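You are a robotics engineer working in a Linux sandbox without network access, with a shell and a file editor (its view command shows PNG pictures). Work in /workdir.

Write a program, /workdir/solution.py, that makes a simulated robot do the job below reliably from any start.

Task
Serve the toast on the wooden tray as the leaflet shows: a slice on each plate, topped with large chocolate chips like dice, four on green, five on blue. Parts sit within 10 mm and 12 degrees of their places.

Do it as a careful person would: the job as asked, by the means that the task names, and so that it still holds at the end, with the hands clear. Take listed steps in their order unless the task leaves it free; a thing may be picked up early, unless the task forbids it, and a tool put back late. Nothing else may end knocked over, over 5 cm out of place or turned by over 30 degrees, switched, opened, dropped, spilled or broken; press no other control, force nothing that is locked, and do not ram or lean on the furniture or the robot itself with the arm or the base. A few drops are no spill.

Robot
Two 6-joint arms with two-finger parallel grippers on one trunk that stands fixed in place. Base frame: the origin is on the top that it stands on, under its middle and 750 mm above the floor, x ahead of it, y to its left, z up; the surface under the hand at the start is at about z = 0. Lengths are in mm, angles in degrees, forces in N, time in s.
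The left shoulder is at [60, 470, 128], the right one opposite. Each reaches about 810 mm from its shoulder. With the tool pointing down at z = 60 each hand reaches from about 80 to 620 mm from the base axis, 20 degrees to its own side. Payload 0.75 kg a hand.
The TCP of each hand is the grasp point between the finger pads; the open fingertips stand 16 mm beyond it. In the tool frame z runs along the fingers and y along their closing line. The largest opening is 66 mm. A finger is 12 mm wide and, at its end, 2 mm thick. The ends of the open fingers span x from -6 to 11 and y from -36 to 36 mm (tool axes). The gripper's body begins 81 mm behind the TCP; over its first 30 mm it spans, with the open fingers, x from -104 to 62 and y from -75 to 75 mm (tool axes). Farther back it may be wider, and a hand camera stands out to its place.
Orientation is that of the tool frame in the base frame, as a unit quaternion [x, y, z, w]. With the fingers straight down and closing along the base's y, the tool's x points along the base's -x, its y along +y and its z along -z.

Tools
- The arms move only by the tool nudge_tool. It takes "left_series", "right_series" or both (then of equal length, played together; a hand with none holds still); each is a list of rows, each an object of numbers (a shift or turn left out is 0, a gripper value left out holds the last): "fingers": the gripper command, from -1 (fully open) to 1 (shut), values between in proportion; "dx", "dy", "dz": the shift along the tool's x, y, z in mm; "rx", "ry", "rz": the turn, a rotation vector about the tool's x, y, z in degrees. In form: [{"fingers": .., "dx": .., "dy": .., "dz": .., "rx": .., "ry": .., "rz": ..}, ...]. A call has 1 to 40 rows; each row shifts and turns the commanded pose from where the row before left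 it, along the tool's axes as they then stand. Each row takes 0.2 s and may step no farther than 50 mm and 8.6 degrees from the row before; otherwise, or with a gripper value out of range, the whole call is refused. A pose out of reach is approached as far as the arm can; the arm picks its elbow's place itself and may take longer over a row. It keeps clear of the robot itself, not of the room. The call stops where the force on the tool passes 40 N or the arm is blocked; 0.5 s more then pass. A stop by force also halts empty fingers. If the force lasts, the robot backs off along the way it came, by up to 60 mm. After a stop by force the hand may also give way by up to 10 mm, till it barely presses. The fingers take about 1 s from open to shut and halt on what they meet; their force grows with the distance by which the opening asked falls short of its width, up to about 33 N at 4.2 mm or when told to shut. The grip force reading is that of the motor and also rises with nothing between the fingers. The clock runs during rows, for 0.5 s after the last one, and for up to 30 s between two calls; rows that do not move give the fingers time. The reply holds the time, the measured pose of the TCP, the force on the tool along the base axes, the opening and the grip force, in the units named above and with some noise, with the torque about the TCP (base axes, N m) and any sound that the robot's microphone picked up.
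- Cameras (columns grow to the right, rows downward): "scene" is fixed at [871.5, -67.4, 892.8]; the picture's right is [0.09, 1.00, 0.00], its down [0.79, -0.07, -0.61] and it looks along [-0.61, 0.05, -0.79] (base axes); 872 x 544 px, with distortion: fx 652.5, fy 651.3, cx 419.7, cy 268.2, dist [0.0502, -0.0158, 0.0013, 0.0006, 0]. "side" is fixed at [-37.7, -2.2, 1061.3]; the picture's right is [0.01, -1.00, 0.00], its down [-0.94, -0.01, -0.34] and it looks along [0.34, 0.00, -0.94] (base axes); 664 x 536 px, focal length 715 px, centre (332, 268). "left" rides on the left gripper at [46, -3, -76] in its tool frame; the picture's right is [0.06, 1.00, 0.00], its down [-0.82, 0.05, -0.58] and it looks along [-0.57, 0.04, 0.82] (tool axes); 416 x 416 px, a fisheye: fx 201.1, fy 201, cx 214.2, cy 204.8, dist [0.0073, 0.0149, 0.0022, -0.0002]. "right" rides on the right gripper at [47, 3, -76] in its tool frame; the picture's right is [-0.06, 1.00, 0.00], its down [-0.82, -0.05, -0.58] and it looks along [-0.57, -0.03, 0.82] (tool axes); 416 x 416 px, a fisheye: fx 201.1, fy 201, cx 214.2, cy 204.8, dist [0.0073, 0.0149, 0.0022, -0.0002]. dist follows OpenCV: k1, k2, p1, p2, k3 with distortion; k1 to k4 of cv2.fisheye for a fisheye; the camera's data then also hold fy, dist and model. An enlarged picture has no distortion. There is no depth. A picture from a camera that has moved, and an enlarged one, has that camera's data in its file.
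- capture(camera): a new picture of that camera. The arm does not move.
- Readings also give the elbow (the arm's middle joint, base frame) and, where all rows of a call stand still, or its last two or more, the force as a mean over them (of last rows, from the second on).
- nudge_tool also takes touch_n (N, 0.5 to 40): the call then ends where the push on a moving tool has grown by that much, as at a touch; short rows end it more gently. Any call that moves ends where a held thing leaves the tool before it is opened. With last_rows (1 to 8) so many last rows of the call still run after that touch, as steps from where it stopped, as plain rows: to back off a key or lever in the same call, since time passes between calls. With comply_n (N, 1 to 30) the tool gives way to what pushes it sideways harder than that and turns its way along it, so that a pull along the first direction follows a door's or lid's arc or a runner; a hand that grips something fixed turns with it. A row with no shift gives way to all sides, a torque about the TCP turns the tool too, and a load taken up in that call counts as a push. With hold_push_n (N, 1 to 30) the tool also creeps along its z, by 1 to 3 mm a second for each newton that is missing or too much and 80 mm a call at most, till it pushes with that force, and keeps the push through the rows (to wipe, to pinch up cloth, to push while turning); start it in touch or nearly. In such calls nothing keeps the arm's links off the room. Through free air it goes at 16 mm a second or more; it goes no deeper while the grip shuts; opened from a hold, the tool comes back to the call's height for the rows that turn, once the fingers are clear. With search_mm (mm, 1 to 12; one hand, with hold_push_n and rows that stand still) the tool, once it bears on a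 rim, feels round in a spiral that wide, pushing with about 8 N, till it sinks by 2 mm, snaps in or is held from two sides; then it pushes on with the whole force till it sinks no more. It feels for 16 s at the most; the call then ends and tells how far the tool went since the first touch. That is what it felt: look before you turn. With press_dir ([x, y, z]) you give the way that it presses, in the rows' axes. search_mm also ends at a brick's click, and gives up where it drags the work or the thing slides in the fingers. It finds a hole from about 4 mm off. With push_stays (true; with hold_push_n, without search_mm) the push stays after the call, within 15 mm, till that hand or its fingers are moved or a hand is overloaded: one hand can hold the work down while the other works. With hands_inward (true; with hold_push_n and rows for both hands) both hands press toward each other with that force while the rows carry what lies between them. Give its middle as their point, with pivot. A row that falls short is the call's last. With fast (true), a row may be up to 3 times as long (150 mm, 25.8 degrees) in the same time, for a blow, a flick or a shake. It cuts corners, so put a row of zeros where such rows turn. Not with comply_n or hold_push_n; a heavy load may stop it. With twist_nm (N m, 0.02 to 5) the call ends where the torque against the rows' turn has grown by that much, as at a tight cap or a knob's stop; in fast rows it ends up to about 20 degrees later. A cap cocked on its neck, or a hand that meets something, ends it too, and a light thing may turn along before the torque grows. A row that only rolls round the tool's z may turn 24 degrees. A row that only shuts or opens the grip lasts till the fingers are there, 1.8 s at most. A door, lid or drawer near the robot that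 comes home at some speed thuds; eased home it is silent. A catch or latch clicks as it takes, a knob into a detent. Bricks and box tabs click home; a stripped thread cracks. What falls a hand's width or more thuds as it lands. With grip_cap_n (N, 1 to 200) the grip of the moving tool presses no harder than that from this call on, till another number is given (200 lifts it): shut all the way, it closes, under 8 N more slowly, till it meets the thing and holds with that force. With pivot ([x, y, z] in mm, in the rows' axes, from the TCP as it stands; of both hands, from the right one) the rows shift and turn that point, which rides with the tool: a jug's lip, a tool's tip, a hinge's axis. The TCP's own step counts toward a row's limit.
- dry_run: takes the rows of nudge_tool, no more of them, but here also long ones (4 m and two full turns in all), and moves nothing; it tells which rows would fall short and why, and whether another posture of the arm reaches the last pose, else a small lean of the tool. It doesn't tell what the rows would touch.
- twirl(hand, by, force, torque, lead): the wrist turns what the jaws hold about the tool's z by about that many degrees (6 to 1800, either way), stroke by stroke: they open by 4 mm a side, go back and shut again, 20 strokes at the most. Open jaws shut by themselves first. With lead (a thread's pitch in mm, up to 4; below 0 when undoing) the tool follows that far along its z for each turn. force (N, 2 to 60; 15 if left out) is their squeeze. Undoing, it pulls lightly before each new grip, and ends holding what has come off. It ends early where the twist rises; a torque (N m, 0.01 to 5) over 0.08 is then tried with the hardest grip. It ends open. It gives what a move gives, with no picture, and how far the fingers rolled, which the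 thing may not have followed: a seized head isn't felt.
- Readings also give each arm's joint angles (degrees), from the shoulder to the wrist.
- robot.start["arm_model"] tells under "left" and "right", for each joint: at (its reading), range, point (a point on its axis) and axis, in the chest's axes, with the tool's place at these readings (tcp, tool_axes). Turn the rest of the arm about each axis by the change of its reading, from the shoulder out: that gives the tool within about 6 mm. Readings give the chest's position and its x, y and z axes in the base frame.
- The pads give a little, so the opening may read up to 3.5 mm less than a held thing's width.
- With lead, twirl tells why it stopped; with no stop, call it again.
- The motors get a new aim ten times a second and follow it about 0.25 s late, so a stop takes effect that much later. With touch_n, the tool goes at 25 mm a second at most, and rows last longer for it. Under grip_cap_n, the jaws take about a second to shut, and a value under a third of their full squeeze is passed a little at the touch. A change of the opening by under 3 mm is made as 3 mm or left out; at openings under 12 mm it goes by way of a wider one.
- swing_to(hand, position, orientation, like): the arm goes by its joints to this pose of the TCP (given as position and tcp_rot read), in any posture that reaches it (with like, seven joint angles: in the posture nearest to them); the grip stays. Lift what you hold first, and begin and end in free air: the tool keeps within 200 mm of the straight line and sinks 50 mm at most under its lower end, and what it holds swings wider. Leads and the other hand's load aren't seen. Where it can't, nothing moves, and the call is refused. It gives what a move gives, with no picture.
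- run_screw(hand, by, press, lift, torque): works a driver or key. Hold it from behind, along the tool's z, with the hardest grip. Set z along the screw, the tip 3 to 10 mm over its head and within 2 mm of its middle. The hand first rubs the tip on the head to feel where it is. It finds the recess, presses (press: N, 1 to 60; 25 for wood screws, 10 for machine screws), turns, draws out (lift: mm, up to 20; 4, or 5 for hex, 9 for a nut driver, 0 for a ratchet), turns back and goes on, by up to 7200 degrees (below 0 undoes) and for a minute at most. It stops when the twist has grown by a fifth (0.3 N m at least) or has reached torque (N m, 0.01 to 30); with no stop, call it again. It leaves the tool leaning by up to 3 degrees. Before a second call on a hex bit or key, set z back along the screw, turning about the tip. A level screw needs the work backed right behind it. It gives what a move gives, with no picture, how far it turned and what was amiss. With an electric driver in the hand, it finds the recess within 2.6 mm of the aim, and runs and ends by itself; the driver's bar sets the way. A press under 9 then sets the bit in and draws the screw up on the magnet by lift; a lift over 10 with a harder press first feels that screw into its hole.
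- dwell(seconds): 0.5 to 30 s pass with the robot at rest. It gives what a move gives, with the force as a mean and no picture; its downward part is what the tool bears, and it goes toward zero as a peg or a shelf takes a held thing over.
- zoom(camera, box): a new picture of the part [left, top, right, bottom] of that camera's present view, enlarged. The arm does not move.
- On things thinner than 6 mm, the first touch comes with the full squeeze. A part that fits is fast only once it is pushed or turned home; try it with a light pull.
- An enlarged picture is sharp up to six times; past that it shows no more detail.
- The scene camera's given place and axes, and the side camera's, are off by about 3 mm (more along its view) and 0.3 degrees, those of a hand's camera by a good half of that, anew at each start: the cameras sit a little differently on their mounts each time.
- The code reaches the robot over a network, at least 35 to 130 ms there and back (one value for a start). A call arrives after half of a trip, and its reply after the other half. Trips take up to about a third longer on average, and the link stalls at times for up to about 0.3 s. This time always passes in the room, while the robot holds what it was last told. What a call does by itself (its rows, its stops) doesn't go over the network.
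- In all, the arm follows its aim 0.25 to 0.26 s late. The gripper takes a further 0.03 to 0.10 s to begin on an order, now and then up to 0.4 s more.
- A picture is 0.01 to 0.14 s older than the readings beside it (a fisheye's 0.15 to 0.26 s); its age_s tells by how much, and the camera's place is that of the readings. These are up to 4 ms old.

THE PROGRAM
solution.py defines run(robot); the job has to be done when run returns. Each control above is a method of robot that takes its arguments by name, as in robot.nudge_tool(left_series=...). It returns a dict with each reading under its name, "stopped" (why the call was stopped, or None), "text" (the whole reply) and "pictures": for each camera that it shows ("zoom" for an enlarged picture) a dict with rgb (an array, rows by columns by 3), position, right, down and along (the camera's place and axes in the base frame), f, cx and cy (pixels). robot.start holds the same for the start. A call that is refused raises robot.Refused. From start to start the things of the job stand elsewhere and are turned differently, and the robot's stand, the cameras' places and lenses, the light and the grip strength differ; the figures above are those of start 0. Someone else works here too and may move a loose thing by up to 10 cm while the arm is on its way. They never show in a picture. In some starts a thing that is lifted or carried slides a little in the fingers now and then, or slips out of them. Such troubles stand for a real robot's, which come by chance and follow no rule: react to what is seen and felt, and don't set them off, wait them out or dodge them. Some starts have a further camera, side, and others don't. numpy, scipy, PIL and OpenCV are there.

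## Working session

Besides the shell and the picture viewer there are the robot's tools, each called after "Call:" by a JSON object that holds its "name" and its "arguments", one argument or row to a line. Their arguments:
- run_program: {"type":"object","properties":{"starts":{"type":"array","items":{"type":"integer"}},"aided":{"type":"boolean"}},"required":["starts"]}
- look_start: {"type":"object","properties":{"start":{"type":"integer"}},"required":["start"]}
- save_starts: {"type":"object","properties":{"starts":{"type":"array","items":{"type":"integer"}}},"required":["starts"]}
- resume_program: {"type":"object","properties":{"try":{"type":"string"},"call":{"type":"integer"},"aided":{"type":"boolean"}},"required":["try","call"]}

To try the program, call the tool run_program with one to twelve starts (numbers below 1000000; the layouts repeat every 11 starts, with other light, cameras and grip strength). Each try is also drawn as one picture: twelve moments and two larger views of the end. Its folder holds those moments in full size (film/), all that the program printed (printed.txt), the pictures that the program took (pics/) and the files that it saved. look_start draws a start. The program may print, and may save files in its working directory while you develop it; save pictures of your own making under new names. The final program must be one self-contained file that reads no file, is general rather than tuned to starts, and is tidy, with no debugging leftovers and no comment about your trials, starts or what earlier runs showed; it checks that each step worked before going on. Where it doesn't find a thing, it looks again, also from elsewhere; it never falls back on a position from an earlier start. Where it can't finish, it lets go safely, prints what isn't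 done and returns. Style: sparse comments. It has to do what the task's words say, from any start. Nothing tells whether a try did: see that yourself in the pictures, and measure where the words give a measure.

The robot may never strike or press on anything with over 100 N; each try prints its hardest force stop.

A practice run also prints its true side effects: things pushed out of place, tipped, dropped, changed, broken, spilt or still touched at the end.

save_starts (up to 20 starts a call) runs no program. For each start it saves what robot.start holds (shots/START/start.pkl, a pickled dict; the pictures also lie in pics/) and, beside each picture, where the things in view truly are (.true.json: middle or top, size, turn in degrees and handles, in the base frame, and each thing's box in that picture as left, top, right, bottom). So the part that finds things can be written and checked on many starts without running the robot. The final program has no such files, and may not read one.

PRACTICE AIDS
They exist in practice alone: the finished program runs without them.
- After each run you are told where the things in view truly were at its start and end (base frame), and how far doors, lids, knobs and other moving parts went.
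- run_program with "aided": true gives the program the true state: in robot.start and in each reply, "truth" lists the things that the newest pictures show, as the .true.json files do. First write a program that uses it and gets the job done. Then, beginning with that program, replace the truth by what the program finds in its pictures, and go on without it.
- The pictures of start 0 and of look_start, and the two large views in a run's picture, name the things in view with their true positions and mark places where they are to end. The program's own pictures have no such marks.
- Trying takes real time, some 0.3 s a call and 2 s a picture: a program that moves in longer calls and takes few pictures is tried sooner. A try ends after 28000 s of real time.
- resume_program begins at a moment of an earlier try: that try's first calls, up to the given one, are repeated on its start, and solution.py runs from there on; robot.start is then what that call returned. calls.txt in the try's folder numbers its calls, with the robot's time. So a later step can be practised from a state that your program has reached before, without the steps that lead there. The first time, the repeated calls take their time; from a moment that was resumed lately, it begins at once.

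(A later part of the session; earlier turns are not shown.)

```bash
cd /workdir && ls && cat build.sh && wc -l src/*.py dev/*.py
```

```text
__pycache__
build.sh
dev
mont.py
pics
rect.py
runs
shots
solution.py
src
src_026
src_029
src_032
start0
#!/bin/bash
# ./build.sh final | ./build.sh dev [extra files]
cd /workdir
if [ "$1" = final ]; then cat src/*.py > solution.py
else shift; cat src/*.py "$@" dev/hooks.py > solution.py; fi
python3 -m py_compile solution.py && wc -l solution.py
   180 src/10_geometry.py
   172 src/20_things.py
   281 src/30_vision.py
   245 src/40_arm.py
   186 src/50_scene.py
   111 src/60_room.py
    84 src/65_grips.py
   647 src/70_job.py
    14 dev/an1.py
    18 dev/an2.py
    28 dev/an3.py
     8 dev/an4.py
    29 dev/armfit.py
    28 dev/armfit2.py
    32 dev/base.py
     8 dev/bias.py
     9 dev/calls.py
    10 dev/chipdata.py
     7 dev/chipset.py
    22 dev/chk0.py
    10 dev/col.py
     6 dev/crop.py
     7 dev/ed.py
    24 dev/exam.py
    15 dev/fr.py
    43 dev/hooks.py
    20 dev/jumps.py
    22 dev/kin.py
    35 dev/load.py
    17 dev/m1.py
    11 dev/m2.py
    19 dev/mock.py
    16 dev/moves.py
     7 dev/plates.py
    52 dev/replay.py
    45 dev/shape.py
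     9 dev/slips.py
    16 dev/t1.py
    23 dev/t2.py
    32 dev/t3.py
    12 dev/t4.py
    13 dev/t5.py
    88 dev/talk.py
    12 dev/toastgrips.py
    98 dev/vis.py
     2 dev/wd.py
    63 dev/x1.py
    30 dev/x2.py
    22 dev/x3.py
    25 dev/x4.py
    11 dev/x5.py
    31 dev/x6.py
    40 dev/x7.py
    43 dev/x8.py
    18 dev/xarm.py
    21 dev/xchip.py
     9 dev/xchips.py
    32 dev/xdrop.py
    24 dev/xgrip.py
    21 dev/xplate.py
    14 dev/xtopple.py
    28 dev/xzoom.py
  3205 total
```

```bash
cd /workdir && cat src/10_geometry.py src/20_things.py src/40_arm.py src/65_grips.py
```

```text
"""Serve toast on the tray: two plates, a slice on each, and chocolate chips like dice.

Poses are 4x4 matrices; lengths are in mm and angles in degrees.
"""
import collections
import contextlib
import functools
import itertools
import math
import time

import cv2
import numpy as np
from scipy.spatial.transform import Rotation


class Trouble(Exception):
    """A step did not work."""


# Geometry

def move(x=0.0, y=0.0, z=0.0):
    T = np.eye(4)
    T[:3, 3] = x, y, z
    return T


def turn(i, j, angle):
    T = np.eye(4)
    T[i, i] = T[j, j] = math.cos(math.radians(angle))
    T[j, i] = math.sin(math.radians(angle))
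    T[i, j] = -T[j, i]
    return T


def Rx(angle):
    return turn(1, 2, angle)


def Ry(angle):
    return turn(2, 0, angle)


def Rz(angle):
    return turn(0, 1, angle)


def inv(T):
    U = np.eye(4)
    U[:3, :3] = T[:3, :3].T
    U[:3, 3] = -U[:3, :3] @ T[:3, 3]
    return U


def twist(v):
    T = move(*v[:3])
    T[:3, :3] = cv2.Rodrigues(np.radians(v[3:6]))[0]
    return T


def untwist(T):
    return np.r_[T[:3, 3], Rotation.from_matrix(T[:3, :3]).as_rotvec(degrees=True)]


def apply(T, points):
    return np.asarray(points) @ T[:3, :3].T + T[:3, 3]


def norm(v):
    return np.linalg.norm(v, axis=-1)


def unit(v):
    return v / (norm(v)[..., None] + 1e-12)


def at_most(length, v):
    return unit(v) * min(length, norm(v))


def bearing(v):
    return math.degrees(math.atan2(v[1], v[0]))


def tilt(T):
    return math.degrees(math.acos(min(1.0, max(-1.0, T[2, 2]))))


def wrap(angle):
    return (angle + 180) % 360 - 180


def ring(radius, z, count=72):
    a = (np.arange(count) + 0.5) * 2 * np.pi / count
    return np.c_[radius * np.cos(a), radius * np.sin(a), np.full(count, z)]


def rounded(half_x, half_y, radius, z):
    points = ring(radius, z, 32)
    return points + np.sign(points) * [half_x - radius, half_y - radius, 0]


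def grid(xs, ys, zs):
    return np.stack(np.meshgrid(xs, ys, zs, indexing='ij'), -1).reshape(-1, 3).astype(float)


def linearise(function, x, states):
    value = function(x)
    slope = np.zeros((len(value), len(x)))
    for i in states:
        y = x.copy()
        y[i] += 0.01
        slope[:, i] = (function(y) - value) / 0.01
    return value, slope


class Belief:
    """One Gaussian over the errors of the arms, the cameras and the things' places."""

    def __init__(self):
        self.x = np.zeros(0)
        self.P = np.zeros((0, 0))

    def add(self, sigma):
        index = len(self.x) + np.arange(len(sigma))
        self.x = np.pad(self.x, (0, len(sigma)))
        self.P = np.pad(self.P, (0, len(sigma)))
        self.loosen(index, sigma)
        return index

    def loosen(self, index, sigma):
        self.P[index, index] += np.square(sigma)

    def fade(self, index, keep, sigma):
        self.x[index] *= keep
        self.P[index] *= keep
        self.P[:, index] *= keep
        self.loosen(index, np.multiply(sigma, math.sqrt(1 - keep ** 2)))

    def spread(self, miss, states):
        value, slope = linearise(miss, self.x, states)
        return value, slope @ self.P @ slope.T

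    def surprise(self, miss, states, weight):
        value, spread = self.spread(miss, states)
        return value @ np.linalg.solve(np.eye(len(value)) + weight @ spread, weight @ value)

    def fuse(self, miss, states, weight):
        x = self.x
        for _ in range(3):
            value, slope = linearise(miss, x, states)
            cross = self.P @ slope.T
            gain = cross @ np.linalg.solve(np.eye(len(value)) + weight @ slope @ cross, weight)
            x = self.x - gain @ (value + slope @ (self.x - x))
        self.x = x
        self.P -= gain @ cross.T
        self.P = (self.P + self.P.T) / 2


class Frame:
    """An uncertain pose that rides on a parent: the room (None), an arm or another frame."""

    def __init__(self, belief, pose, sigma, parent=None):
        self.belief = belief
        self.index = belief.add(np.zeros(6))
        self.put(pose, sigma, parent)

    def put(self, pose, sigma, parent=None):
        self.parent = parent
        self.rest = inv(parent.at()) @ pose if parent else pose
        self.belief.fade(self.index, 0, sigma)

    def at(self, x=None):
        x = self.belief.x if x is None else x
        pose = self.rest @ twist(x[self.index])
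        return self.parent.at(x) @ pose if self.parent else pose

    def states(self):
        return set(self.index) | (self.parent.states() if self.parent else set())


# The things

TRAY_FLOOR = 5.0
PLATE_RADIUS = 75.0
PLATE_RIM = 17.0
SLICE_ON_PLATE = 18.0
SLICE_THICKNESS = 12.0
SLICE_SIDE = np.array([(0, 57.4), (16, 55.3), (27, 49.6), (34.5, 42), (39, 30), (42.5, 10),
                       (43, -43), (42, -49), (37.5, -52.6)])
SLICE_OUTLINE = np.vstack([SLICE_SIDE, SLICE_SIDE[:0:-1] * [-1, 1]])
SLICE_IN_RACK = [move(x, 0, 64.6) @ Rz(90) @ Rx(90) for x in (-26, 26)]
BOARD = Rz(-90) @ Rx(60)
# Strips across the leaflet: how far up, from where and to where.
BOARD_PRINTED = [(42, 62, 192), (92, 62, 192), (62, -85, 35), (92, -80, 40), (195, -190, -112)]
BOARD_BLANK = [(15, -90, 205), (125, -90, 50), (125, -205, -145), (150, -205, 95),
               (240, -205, 205)]

# The leaflet's plan: plates along the tray, chips about a slice's middle.
PLATE_PLACES = {'green': -81.0, 'blue': 81.0}
CORNERS = [(-24, 27), (24, 27), (-24, -27), (24, -27)]
CHIP_PLACES = {'green': CORNERS, 'blue': [(0, 0)] + CORNERS}

RESTING = np.array([1, 1, 0, 0, 0, 0.5])
LEVEL = np.array([0, 0, 0.3, 0.15, 0.15, 0])
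ASKEW = np.array([0, 0, 6, 5, 5, 0])


def solid(pose, half, radius=0.0):
    """A box about the pose whose upright edges are rounded."""
    return pose, np.array(half, float), radius


def disc(radius, z):
    points = grid(np.arange(-radius, radius + 1, 5), np.arange(-radius, radius + 1, 5), [z])
    return points[norm(points[:, :2]) <= radius]


def within(outline, point):
    return cv2.pointPolygonTest(cv2.convexHull(np.float32(outline[:, :2])), point[:2], False) > 0


class Thing(Frame):
    hulls = ()
    solids = ()
    marks = None
    yaws = (0,)
    symmetric = False
    colour = 'wood'
    rank = 0
    floor = 0.0
    lies_on = ()
    play = LEVEL + 10 * RESTING

    def __init__(self, belief, name):
        super().__init__(belief, np.eye(4), np.zeros(6))
        self.name = name
        self.known = self.handled = False
        self.hues = []
        self.chips = []
        self.toppled = []

    def shapes(self):
        return self.hulls

    def template(self):
        """Groups of points that show the thing's colour (1) or do not (-1)."""
        return [(self.marks, 1)]

    def ground(self, spot):
        return np.r_[spot, self.floor]

    def corners(self, pose):
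        return apply(pose, self.hulls[0][::3])

    def held(self):
        return isinstance(self.parent, Arm)

    def sure(self):
        return self.known and np.sqrt(self.belief.P.diagonal()[self.index[:2]].max()) < 4.5


class Tray(Thing):
    hulls = [np.vstack([rounded(172.5, 92.5, 15, 15.5), rounded(169.5, 89.5, 12, 0)])]
    solids = [solid(move(0, y, 8.5), (172.5, 3.5, 8.5)) for y in (-89, 89)]
    solids += [solid(move(x, 0, 8.5), (3.5, 92.5, 8.5)) for x in (-169, 169)]
    marks = grid(np.arange(-170, 171, 5), np.arange(-90, 91, 5), [10])
    yaws = range(-88, 90, 4)
    floor = TRAY_FLOOR


class Plate(Thing):
    hulls = [np.vstack([ring(PLATE_RADIUS, 17.5), ring(50, 0)])]
    solids = [solid(move(z=9.5), (75, 75, 9.5), 75)]
    marks = disc(75, 15)
    symmetric = True
    colour = 'glaze'
    rank = 1
    floor = 15.0
    lies_on = (Tray,)
    play = np.array([10, 10, 1, 1, 1, 0])

    def ground(self, spot):
        return np.r_[spot, 8 + 13 * (norm(spot) / PLATE_RADIUS) ** 2.4]


class Dish(Thing):
    hulls = [np.vstack([ring(82, 30), ring(68, 3)])]
    solids = [solid(move(z=15.5), (83, 83, 15.5), 83)]
    marks = disc(80, 25)
    symmetric = True
    colour = 'yellow'
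    rank = 1
    floor = 4.2
    play = LEVEL + [10, 10, 0, 0, 0, 0]


class Slice(Thing):
    hulls = [np.array([(x, y, z) for x, y in SLICE_OUTLINE for z in (-5.5, 5.5)])]
    solids = [solid(move(y=2.4), (43, 55, 6), 6)]
    marks = np.array([point for point in disc(70, 5) if within(SLICE_OUTLINE, point)])
    yaws = range(0, 360, 10)
    colour = 'toast'
    rank = 2
    floor = SLICE_THICKNESS / 2
    lies_on = (Tray, Plate)
    play = np.array([8, 8, 2, 3, 3, 6])


class Chip(Thing):
    hulls = [np.vstack([ring(7, 0, 16), ring(8, 2, 16), ring(5, 6, 16), [(0, 0, 11)]])]
    lies = [np.eye(4)] + [Rz(heading) @ Ry(125) for heading in range(0, 360, 15)]


class Table(Thing):
    hulls = [grid((-50, 680), (-560, 560), [0])]
    rank = -1

    def sure(self):
        return True


class Rack(Thing):
    hulls = [grid((-50, 50), (-50, 50), (0, 12))]
    solids = [solid(move(z=27.5), (50, 50, 27.5))]
    yaws = range(-90, 90, 6)
    rank = 3
    slices = ()

    def filled(self):
        return [s for s in self.slices if s.parent is self]

    def shapes(self):
        return self.hulls + [apply(s.rest, s.hulls[0]) for s in self.filled()]

    def template(self):
        faces = Slice.marks[Slice.marks[:, 1] % 25 == 0] * [1, 1, 0]
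        base = grid(range(-45, 46, 10), range(-45, 46, 10), [10])
        return [(np.vstack([base] + [apply(s.rest, faces) for s in self.filled()]), 1)]


class Leaflet(Thing):
    hulls = [apply(BOARD, grid((-210, 210), (0, 305), (0, -3)))]
    solids = [solid(BOARD @ move(0, 152, -50), (210, 155, 50))]
    yaws = range(-15, 16, 3)
    colour = 'print'
    rank = 4

    def template(self):
        return [(apply(BOARD, [(u, v, 0) for v, a, b in strips for u in range(a, b, 5)]), sign)
                for strips, sign in ((BOARD_PRINTED, 1), (BOARD_BLANK, -1))]


# The arms

UPPER_ARM, FOREARM, HAND, BEND = 305.9, 300.0, 199.7, 11.31
JOINT_LOW = np.array([-165, -95, 35, -165, 14, -165])
JOINT_HIGH = np.array([165, 62, 160, 165, 120, 165])
DRIFT = np.array([0.12, 0.18, 0.15, 0.15, 0.15, 0.2])
FULLY_OPEN = 66.0
STILL = {'dx': 0.0}
TIP = np.array([4.3, 0.0, 16.0])
PINCH = TIP - [0, 0, 7]
HAND_BOXES = [((-30, -75, -111), (30, 75, -81)), ((-104, -22, -152), (-55, 22, -108)),
              ((40, -14, -95), (62, 14, -68)), ((-55, -35, -200), (40, 35, -111))]
LINK_BOXES = [((-35, -35, 130), (35, 35, UPPER_ARM + 35)), ((-35, -35, 0), (35, 35, FOREARM + 25))]


def box_points(low, high, step):
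    axes = [np.linspace(a, b, int(np.ceil((b - a) / step)) + 1) for a, b in zip(low, high)]
    points = grid(*axes)
    return points[((points == low) | (points == high)).sum(1) >= 2]


HAND_POINTS = np.vstack([box_points(*box, 25) for box in HAND_BOXES])
LINK_POINTS = [box_points(*box, 70) for box in LINK_BOXES]


def finger_pair(opening, depths):
    """Corners of both fingers at these distances behind their tips."""
    finger = np.vstack([grid((-0.4 - 0.18 * d, 9 + 0.26 * d), (0, 2.3 + 0.22 * d), [TIP[2] - d])
                        for d in depths]) + [0, opening / 2, 0]
    return [finger, finger * [1, -1, 1]]


def link_poses(base, q):
    upper = base @ Rz(q[0]) @ Ry(q[1] + BEND)
    fore = upper @ move(z=UPPER_ARM) @ Ry(q[2] - BEND)
    return upper, fore, fore @ move(z=FOREARM) @ Rz(q[3]) @ Ry(q[4]) @ Rz(q[5]) @ move(z=HAND)


def joint_angles(base, pose):
    """Out of reach they come out beyond the limits."""
    pose = inv(base) @ pose
    wrist = pose[:3, 3] - HAND * pose[:3, 2]
    c = (wrist @ wrist - UPPER_ARM ** 2 - FOREARM ** 2) / (2 * UPPER_ARM * FOREARM)
    elbow = math.acos(min(1.0, max(-1.0, c)))
    lean = 90 - bearing((norm(wrist[:2]), wrist[2]))
    lean -= bearing((UPPER_ARM + FOREARM * math.cos(elbow), FOREARM * math.sin(elbow)))
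    elbow = math.degrees(elbow)
    M = inv(Rz(bearing(wrist)) @ Ry(lean + elbow)) @ pose
    return np.array([bearing(wrist), lean - BEND, elbow + BEND,
                     bearing(M[:, 2]), tilt(M), bearing((-M[2, 0], M[2, 1]))])


def torques(q):
    """What an arm's own weight puts on each joint, in N m."""
    upper, fore, tool = link_poses(np.eye(4), q)
    elbow, wrist = fore[:3, 3], tool[:3, 3] - HAND * tool[:3, 2]
    hand = 0.9 * 90 * tool[:3, 2]
    lower = hand + 1.3 * (wrist - elbow)
    whole = lower + 2.1 * elbow
    pitch = (fore @ Rz(q[3]))[:3, 1]
    pairs = (whole, upper[:3, 1]), (lower, upper[:3, 1]), (hand, fore[:3, 2]), (hand, pitch)
    return 0.0098 * np.array([0] + [m[0] * a[1] - m[1] * a[0] for m, a in pairs] + [0])


class Arm:
    """Joint angles are those of a plain six-joint arm with the wrist bent one way only.

    Readings and commands refer to the nominal base, true poses to the shoulder as it is believed.
    """

    def __init__(self, robot, belief, side):
        self.robot, self.belief, self.side = robot, belief, side
        self.sign = 1 if side == 'left' else -1
        self.base = move(60, 470 * self.sign, 128)
        self.shoulder = Frame(belief, self.base, [4.5, 4.5, 2, 0.4, 0.4, 0])
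        self.offset = belief.add([1.2, 1, 0.6, 3.5, 2, 2.5])
        self.sag = belief.add([0, 0.1, 0.1, 0.3, 0.3, 0])
        self.drift = belief.add(DRIFT)
        self.load, self.grip = None, None
        self.q = None
        self.read(robot.start)
        self.lost()
        picture = robot.start['pictures'][side]
        self.mount = inv(self.nominal(self.q)) @ camera_pose(picture)
        self.camera = Camera(belief, side, self.at() @ self.mount, [1, 1, 2, .2, .2, .2], self)

    def nominal(self, q):
        return link_poses(self.base, q)[2]

    def links(self, q, x=None):
        return link_poses(self.shoulder.at(x), q)

    def joints(self, pose):
        return joint_angles(self.shoulder.at(), pose)

    def error(self, x, weight):
        return x[self.offset] + x[self.drift] + x[self.sag] * weight

    def angles(self, x=None):
        return self.q + self.error(self.belief.x if x is None else x, self.weight)

    def at(self, x=None):
        return self.links(self.angles(x), x)[2]

    def states(self):
        return set(np.r_[self.offset, self.sag[1:5], self.drift]) | self.shoulder.states()

    def boxes(self):
        upper, fore, tool = self.links(self.angles())
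        half = self.opening / 2 + 15
        boxes = LINK_BOXES + HAND_BOXES + [((-20, -half, -81), (25, half, 16))]
        return list(zip([upper, fore] + [tool] * 5, boxes))

    def read(self, reply):
        pose = move(*reply[self.side + '_position'])
        pose[:3, :3] = Rotation.from_quat(reply[self.side + '_tcp_rot']).as_matrix()
        self.opening = reply[self.side + '_opening']
        self.squeeze = reply[self.side + '_gripper_force']
        self.force = np.array(reply[self.side + '_wrist_force'])
        self.adopt(pose)

    def adopt(self, reading):
        q = joint_angles(self.base, reading)
        if self.q is not None:
            self.belief.fade(self.drift, math.exp(-norm(wrap(q - self.q)) / 70), DRIFT)
        self.q, self.weight = q, torques(q)

    def lag(self, q, way):
        """How far the command has to lead the joints against sag and friction."""
        load = torques(q)[1]
        sag = np.array([0, -0.2 - 0.13 * load, -0.35, 0, -0.15, 0])
        return sag + way * [0.15, 0.13 + 0.083 * abs(load), 0.4, 0.1, 0.25, 0.1]

    def lost(self):
        """After a stop, the robot's commanded pose is known only roughly."""
        self.way, self.bias = np.zeros(6), np.zeros(6)
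        self.aim = self.nominal(self.q + self.lag(self.q, self.way))
        self.synced = False

    def sync(self):
        if not self.synced:
            orientation = Rotation.from_matrix(self.aim[:3, :3]).as_quat().tolist()
            try:
                self.read(self.robot.swing_to(hand=self.side, position=self.aim[:3, 3].tolist(),
                                              orientation=orientation))
                self.synced = True
            except self.robot.Refused:
                pass

    def order(self, rows, **options):
        reply = self.robot.nudge_tool(**{self.side + '_series': rows}, **options)
        self.read(reply)
        if reply['stopped']:
            self.lost()
        return reply['stopped']

    def send(self, rows):
        for i in range(0, len(rows), 40):
            if reason := self.order(rows[i:i + 40]):
                raise Trouble(reason)

    def rows_to(self, aim):
        count = 1 + int(max(norm(untwist(inv(self.aim) @ aim).reshape(2, 3)) / [45, 8]))
        rows = []
        for left in range(count, 0, -1):
            step = untwist(inv(self.aim) @ aim) / left
            rows.append(dict(zip(('dx', 'dy', 'dz', 'rx', 'ry', 'rz'), step.tolist())))
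            self.aim = self.aim @ twist(step)
        return rows

    def follow(self, path, opening=None):
        """Go through true joint angles, one row each."""
        rows, last = [], self.q
        for angles in path:
            wanted = angles - self.error(self.belief.x, torques(angles))
            self.way = np.clip(self.way + (wanted - last) / 0.08, -1, 1)
            rows += self.rows_to(self.nominal(wanted + self.lag(wanted, self.way) + self.bias))
            last = wanted
        if opening is not None:
            rows[0]['fingers'] = 1 - 2 * opening / FULLY_OPEN
        self.send(rows + [STILL])
        self.bias = np.clip(self.bias + 0.8 * (last - self.q), -2, 2)

    def line(self, start, end, step):
        """Joint angles along a straight move that eases in and out."""
        shift, spin = end[:3, 3] - start[:3, 3], untwist(inv(start) @ end)[3:]
        count = 1 + int(1.3 * max(norm(shift), 5 * norm(spin)) / step)
        return [self.joints(move(*t * shift) @ start @ twist(np.r_[0, 0, 0, t * spin]))
                for t in eased(count)]

    def slide(self, pose, step=12, opening=None):
        self.follow(self.line(self.at(), pose, step), opening)

    def settle(self, pose, within=0.8):
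        for _ in range(4):
            if norm(self.at()[:3, 3] - pose[:3, 3]) < within:
                break
            self.slide(pose)

    def arrive(self, pose, within=0.8):
        """Stop a little short first, so that friction is met the same way at the end."""
        gap = self.at()[:3, 3] - pose[:3, 3]
        if norm(gap) > 9:
            self.slide(move(*6 * unit(gap)) @ pose)
        self.slide(pose)
        self.settle(pose, within)

    def lower(self, pose):
        """Come down to a pose on a hard floor, or to the floor if that is met first."""
        for _ in range(3):
            self.slide(pose)
            if self.at()[2, 3] < pose[2, 3] + 1 or self.force[2] > 3.5:
                break
        self.relax()

    def relax(self):
        """Stop leaning on whatever the hand has met."""
        for _ in range(3):
            if norm(self.force) < 4:
                break
            aim = move(*at_most(2, self.force / 4)) @ self.aim
            self.bias += joint_angles(self.base, aim) - joint_angles(self.base, self.aim)
            self.send(self.rows_to(aim) + [STILL])

    def fingers(self, opening, force=None):
        options = {'grip_cap_n': force} if force else {}
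        self.order([{'fingers': 1 - 2 * opening / FULLY_OPEN}, STILL], **options)

    def hold(self):
        """The force on what is between the fingers, once it has come to rest."""
        forces = []
        while len(forces) < 3 or np.ptp(forces[-3:]) > 2 and len(forces) < 10:
            self.order([STILL])
            forces.append(self.squeeze if self.opening > 1 else 0)
        return np.mean(forces[-3:])

    def holding(self):
        return self.opening > 1 and (self.squeeze > 1 or self.hold() > 0.5)


def eased(count):
    t = np.arange(1, count + 1) / count
    return t - 0.4 * np.sin(2 * np.pi * t) / (2 * np.pi)


# Grips: tool poses in the frame of what is gripped

RIM_OPENING = 18.0
PUSH_OPENING = 34.0
CHIP_OPENING = 25.0
SOFT_OPENINGS = [SLICE_THICKNESS - squeeze for squeeze in (0.6, 0.6, 0.9, 1.3, 1.8, 2.4, 3)]


def aimed(position, heading, lean=0.0, roll=0.0):
    """A tool pose that points down, leaning toward a heading."""
    return move(*position) @ Rz(heading) @ Ry(180 - lean) @ Rz(roll)


def up(pose, height):
    return move(z=height) @ pose


def back(pose, distance):
    return pose @ move(z=-distance)


def about(point, spin):
    return move(*point) @ twist(np.r_[0, 0, 0, spin]) @ move(*-point)


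def rim_grip(roll):
    """One finger under a plate's rim and one on it."""
    return aimed((-PLATE_RADIUS, 0, PLATE_RIM), 0, 45) @ move(-4.5, 0, 14) @ Rz(roll) @ move(*-TIP)


def chip_grip(lean):
    return aimed((0, 0, 0.5 + lean / 24), 0, lean) @ move(-lean / 8) @ move(*-TIP)


def waist_grip(lean, roll):
    """Across the foot of a chip that lies on its side, pointing along x."""
    return aimed((0, 0, 7.5), 0, lean, roll) @ move(z=5.5) @ move(*-TIP)


def to_edge(way):
    """A pose in a slice's frame, moved along its y to the slice's edge."""
    steps = [way @ move(y=r) for r in np.arange(70, 0, -0.5)]
    return next((pose for pose in steps if within(SLICE_OUTLINE, pose[:, 3])), way)


def face_grip(side, roll):
    """A finger on each face of a slice, coming from its round end (side 0) or from beside it."""
    return to_edge(move(y=15) @ Rz(-side)) @ move(y=-22) @ Rx(90) @ Rz(roll) @ move(*-TIP)


def edge_touch(side, lean, roll):
    """Both fingertips, set PUSH_OPENING apart, against one edge of a slice."""
    way = move(y=-6) @ Rz(side)
    a, b = (to_edge(way @ move(x=s * PUSH_OPENING / 2))[:3, 3] for s in (-1, 1))
    outward = unit(np.cross([0, 0, 1], b - a))
    middle = (a + b) / 2 + 8 * outward + [0, 0, 1]
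    return aimed(middle, bearing(-outward), lean, roll) @ move(*-TIP), outward


def laying(grip, slope):
    """Tool poses that lay a slice down at the origin.

    It is stood on its far edge. The open lower finger then lets the near edge down, turned so
    steep that it does not drag the slice as it leaves. Stood on a side, a slice rolls a little
    toward its round end.
    """
    edges = np.array([(1.0, 0, 0), (-1, 0, 0), (0, 1, 0), (0, -1, 0)])
    near = edges[np.argmin(edges @ grip[:3, 2])]
    axis, under = np.cross(near, [0, 0, 1]), [0, 0, -SLICE_THICKNESS / 2]
    tip = apply(grip, TIP) * [1, 1, 0]
    foot = near * (SLICE_OUTLINE @ near[:2]).min() + under
    edge = to_edge(move(*tip) @ Rz(bearing(near) - 90))[:3, 3]
    opened = up(grip, (FULLY_OPEN - SLICE_THICKNESS) / 2)

    def propping(angle, steepness, overlap):
        return (about(foot, angle * axis) @ about(edge + under, (steepness - angle) * axis)
                @ move(*edge - tip - overlap * near) @ opened)

    steep = propping(17, 77, 13)
    poses = [about(foot, slope * axis) @ grip, propping(slope - 17, 62, 16), steep,
             move(*10 * near) @ steep]
    return [move(*-2 * near - [0, 4 * abs(near[0]), 0]) @ pose for pose in poses]
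```

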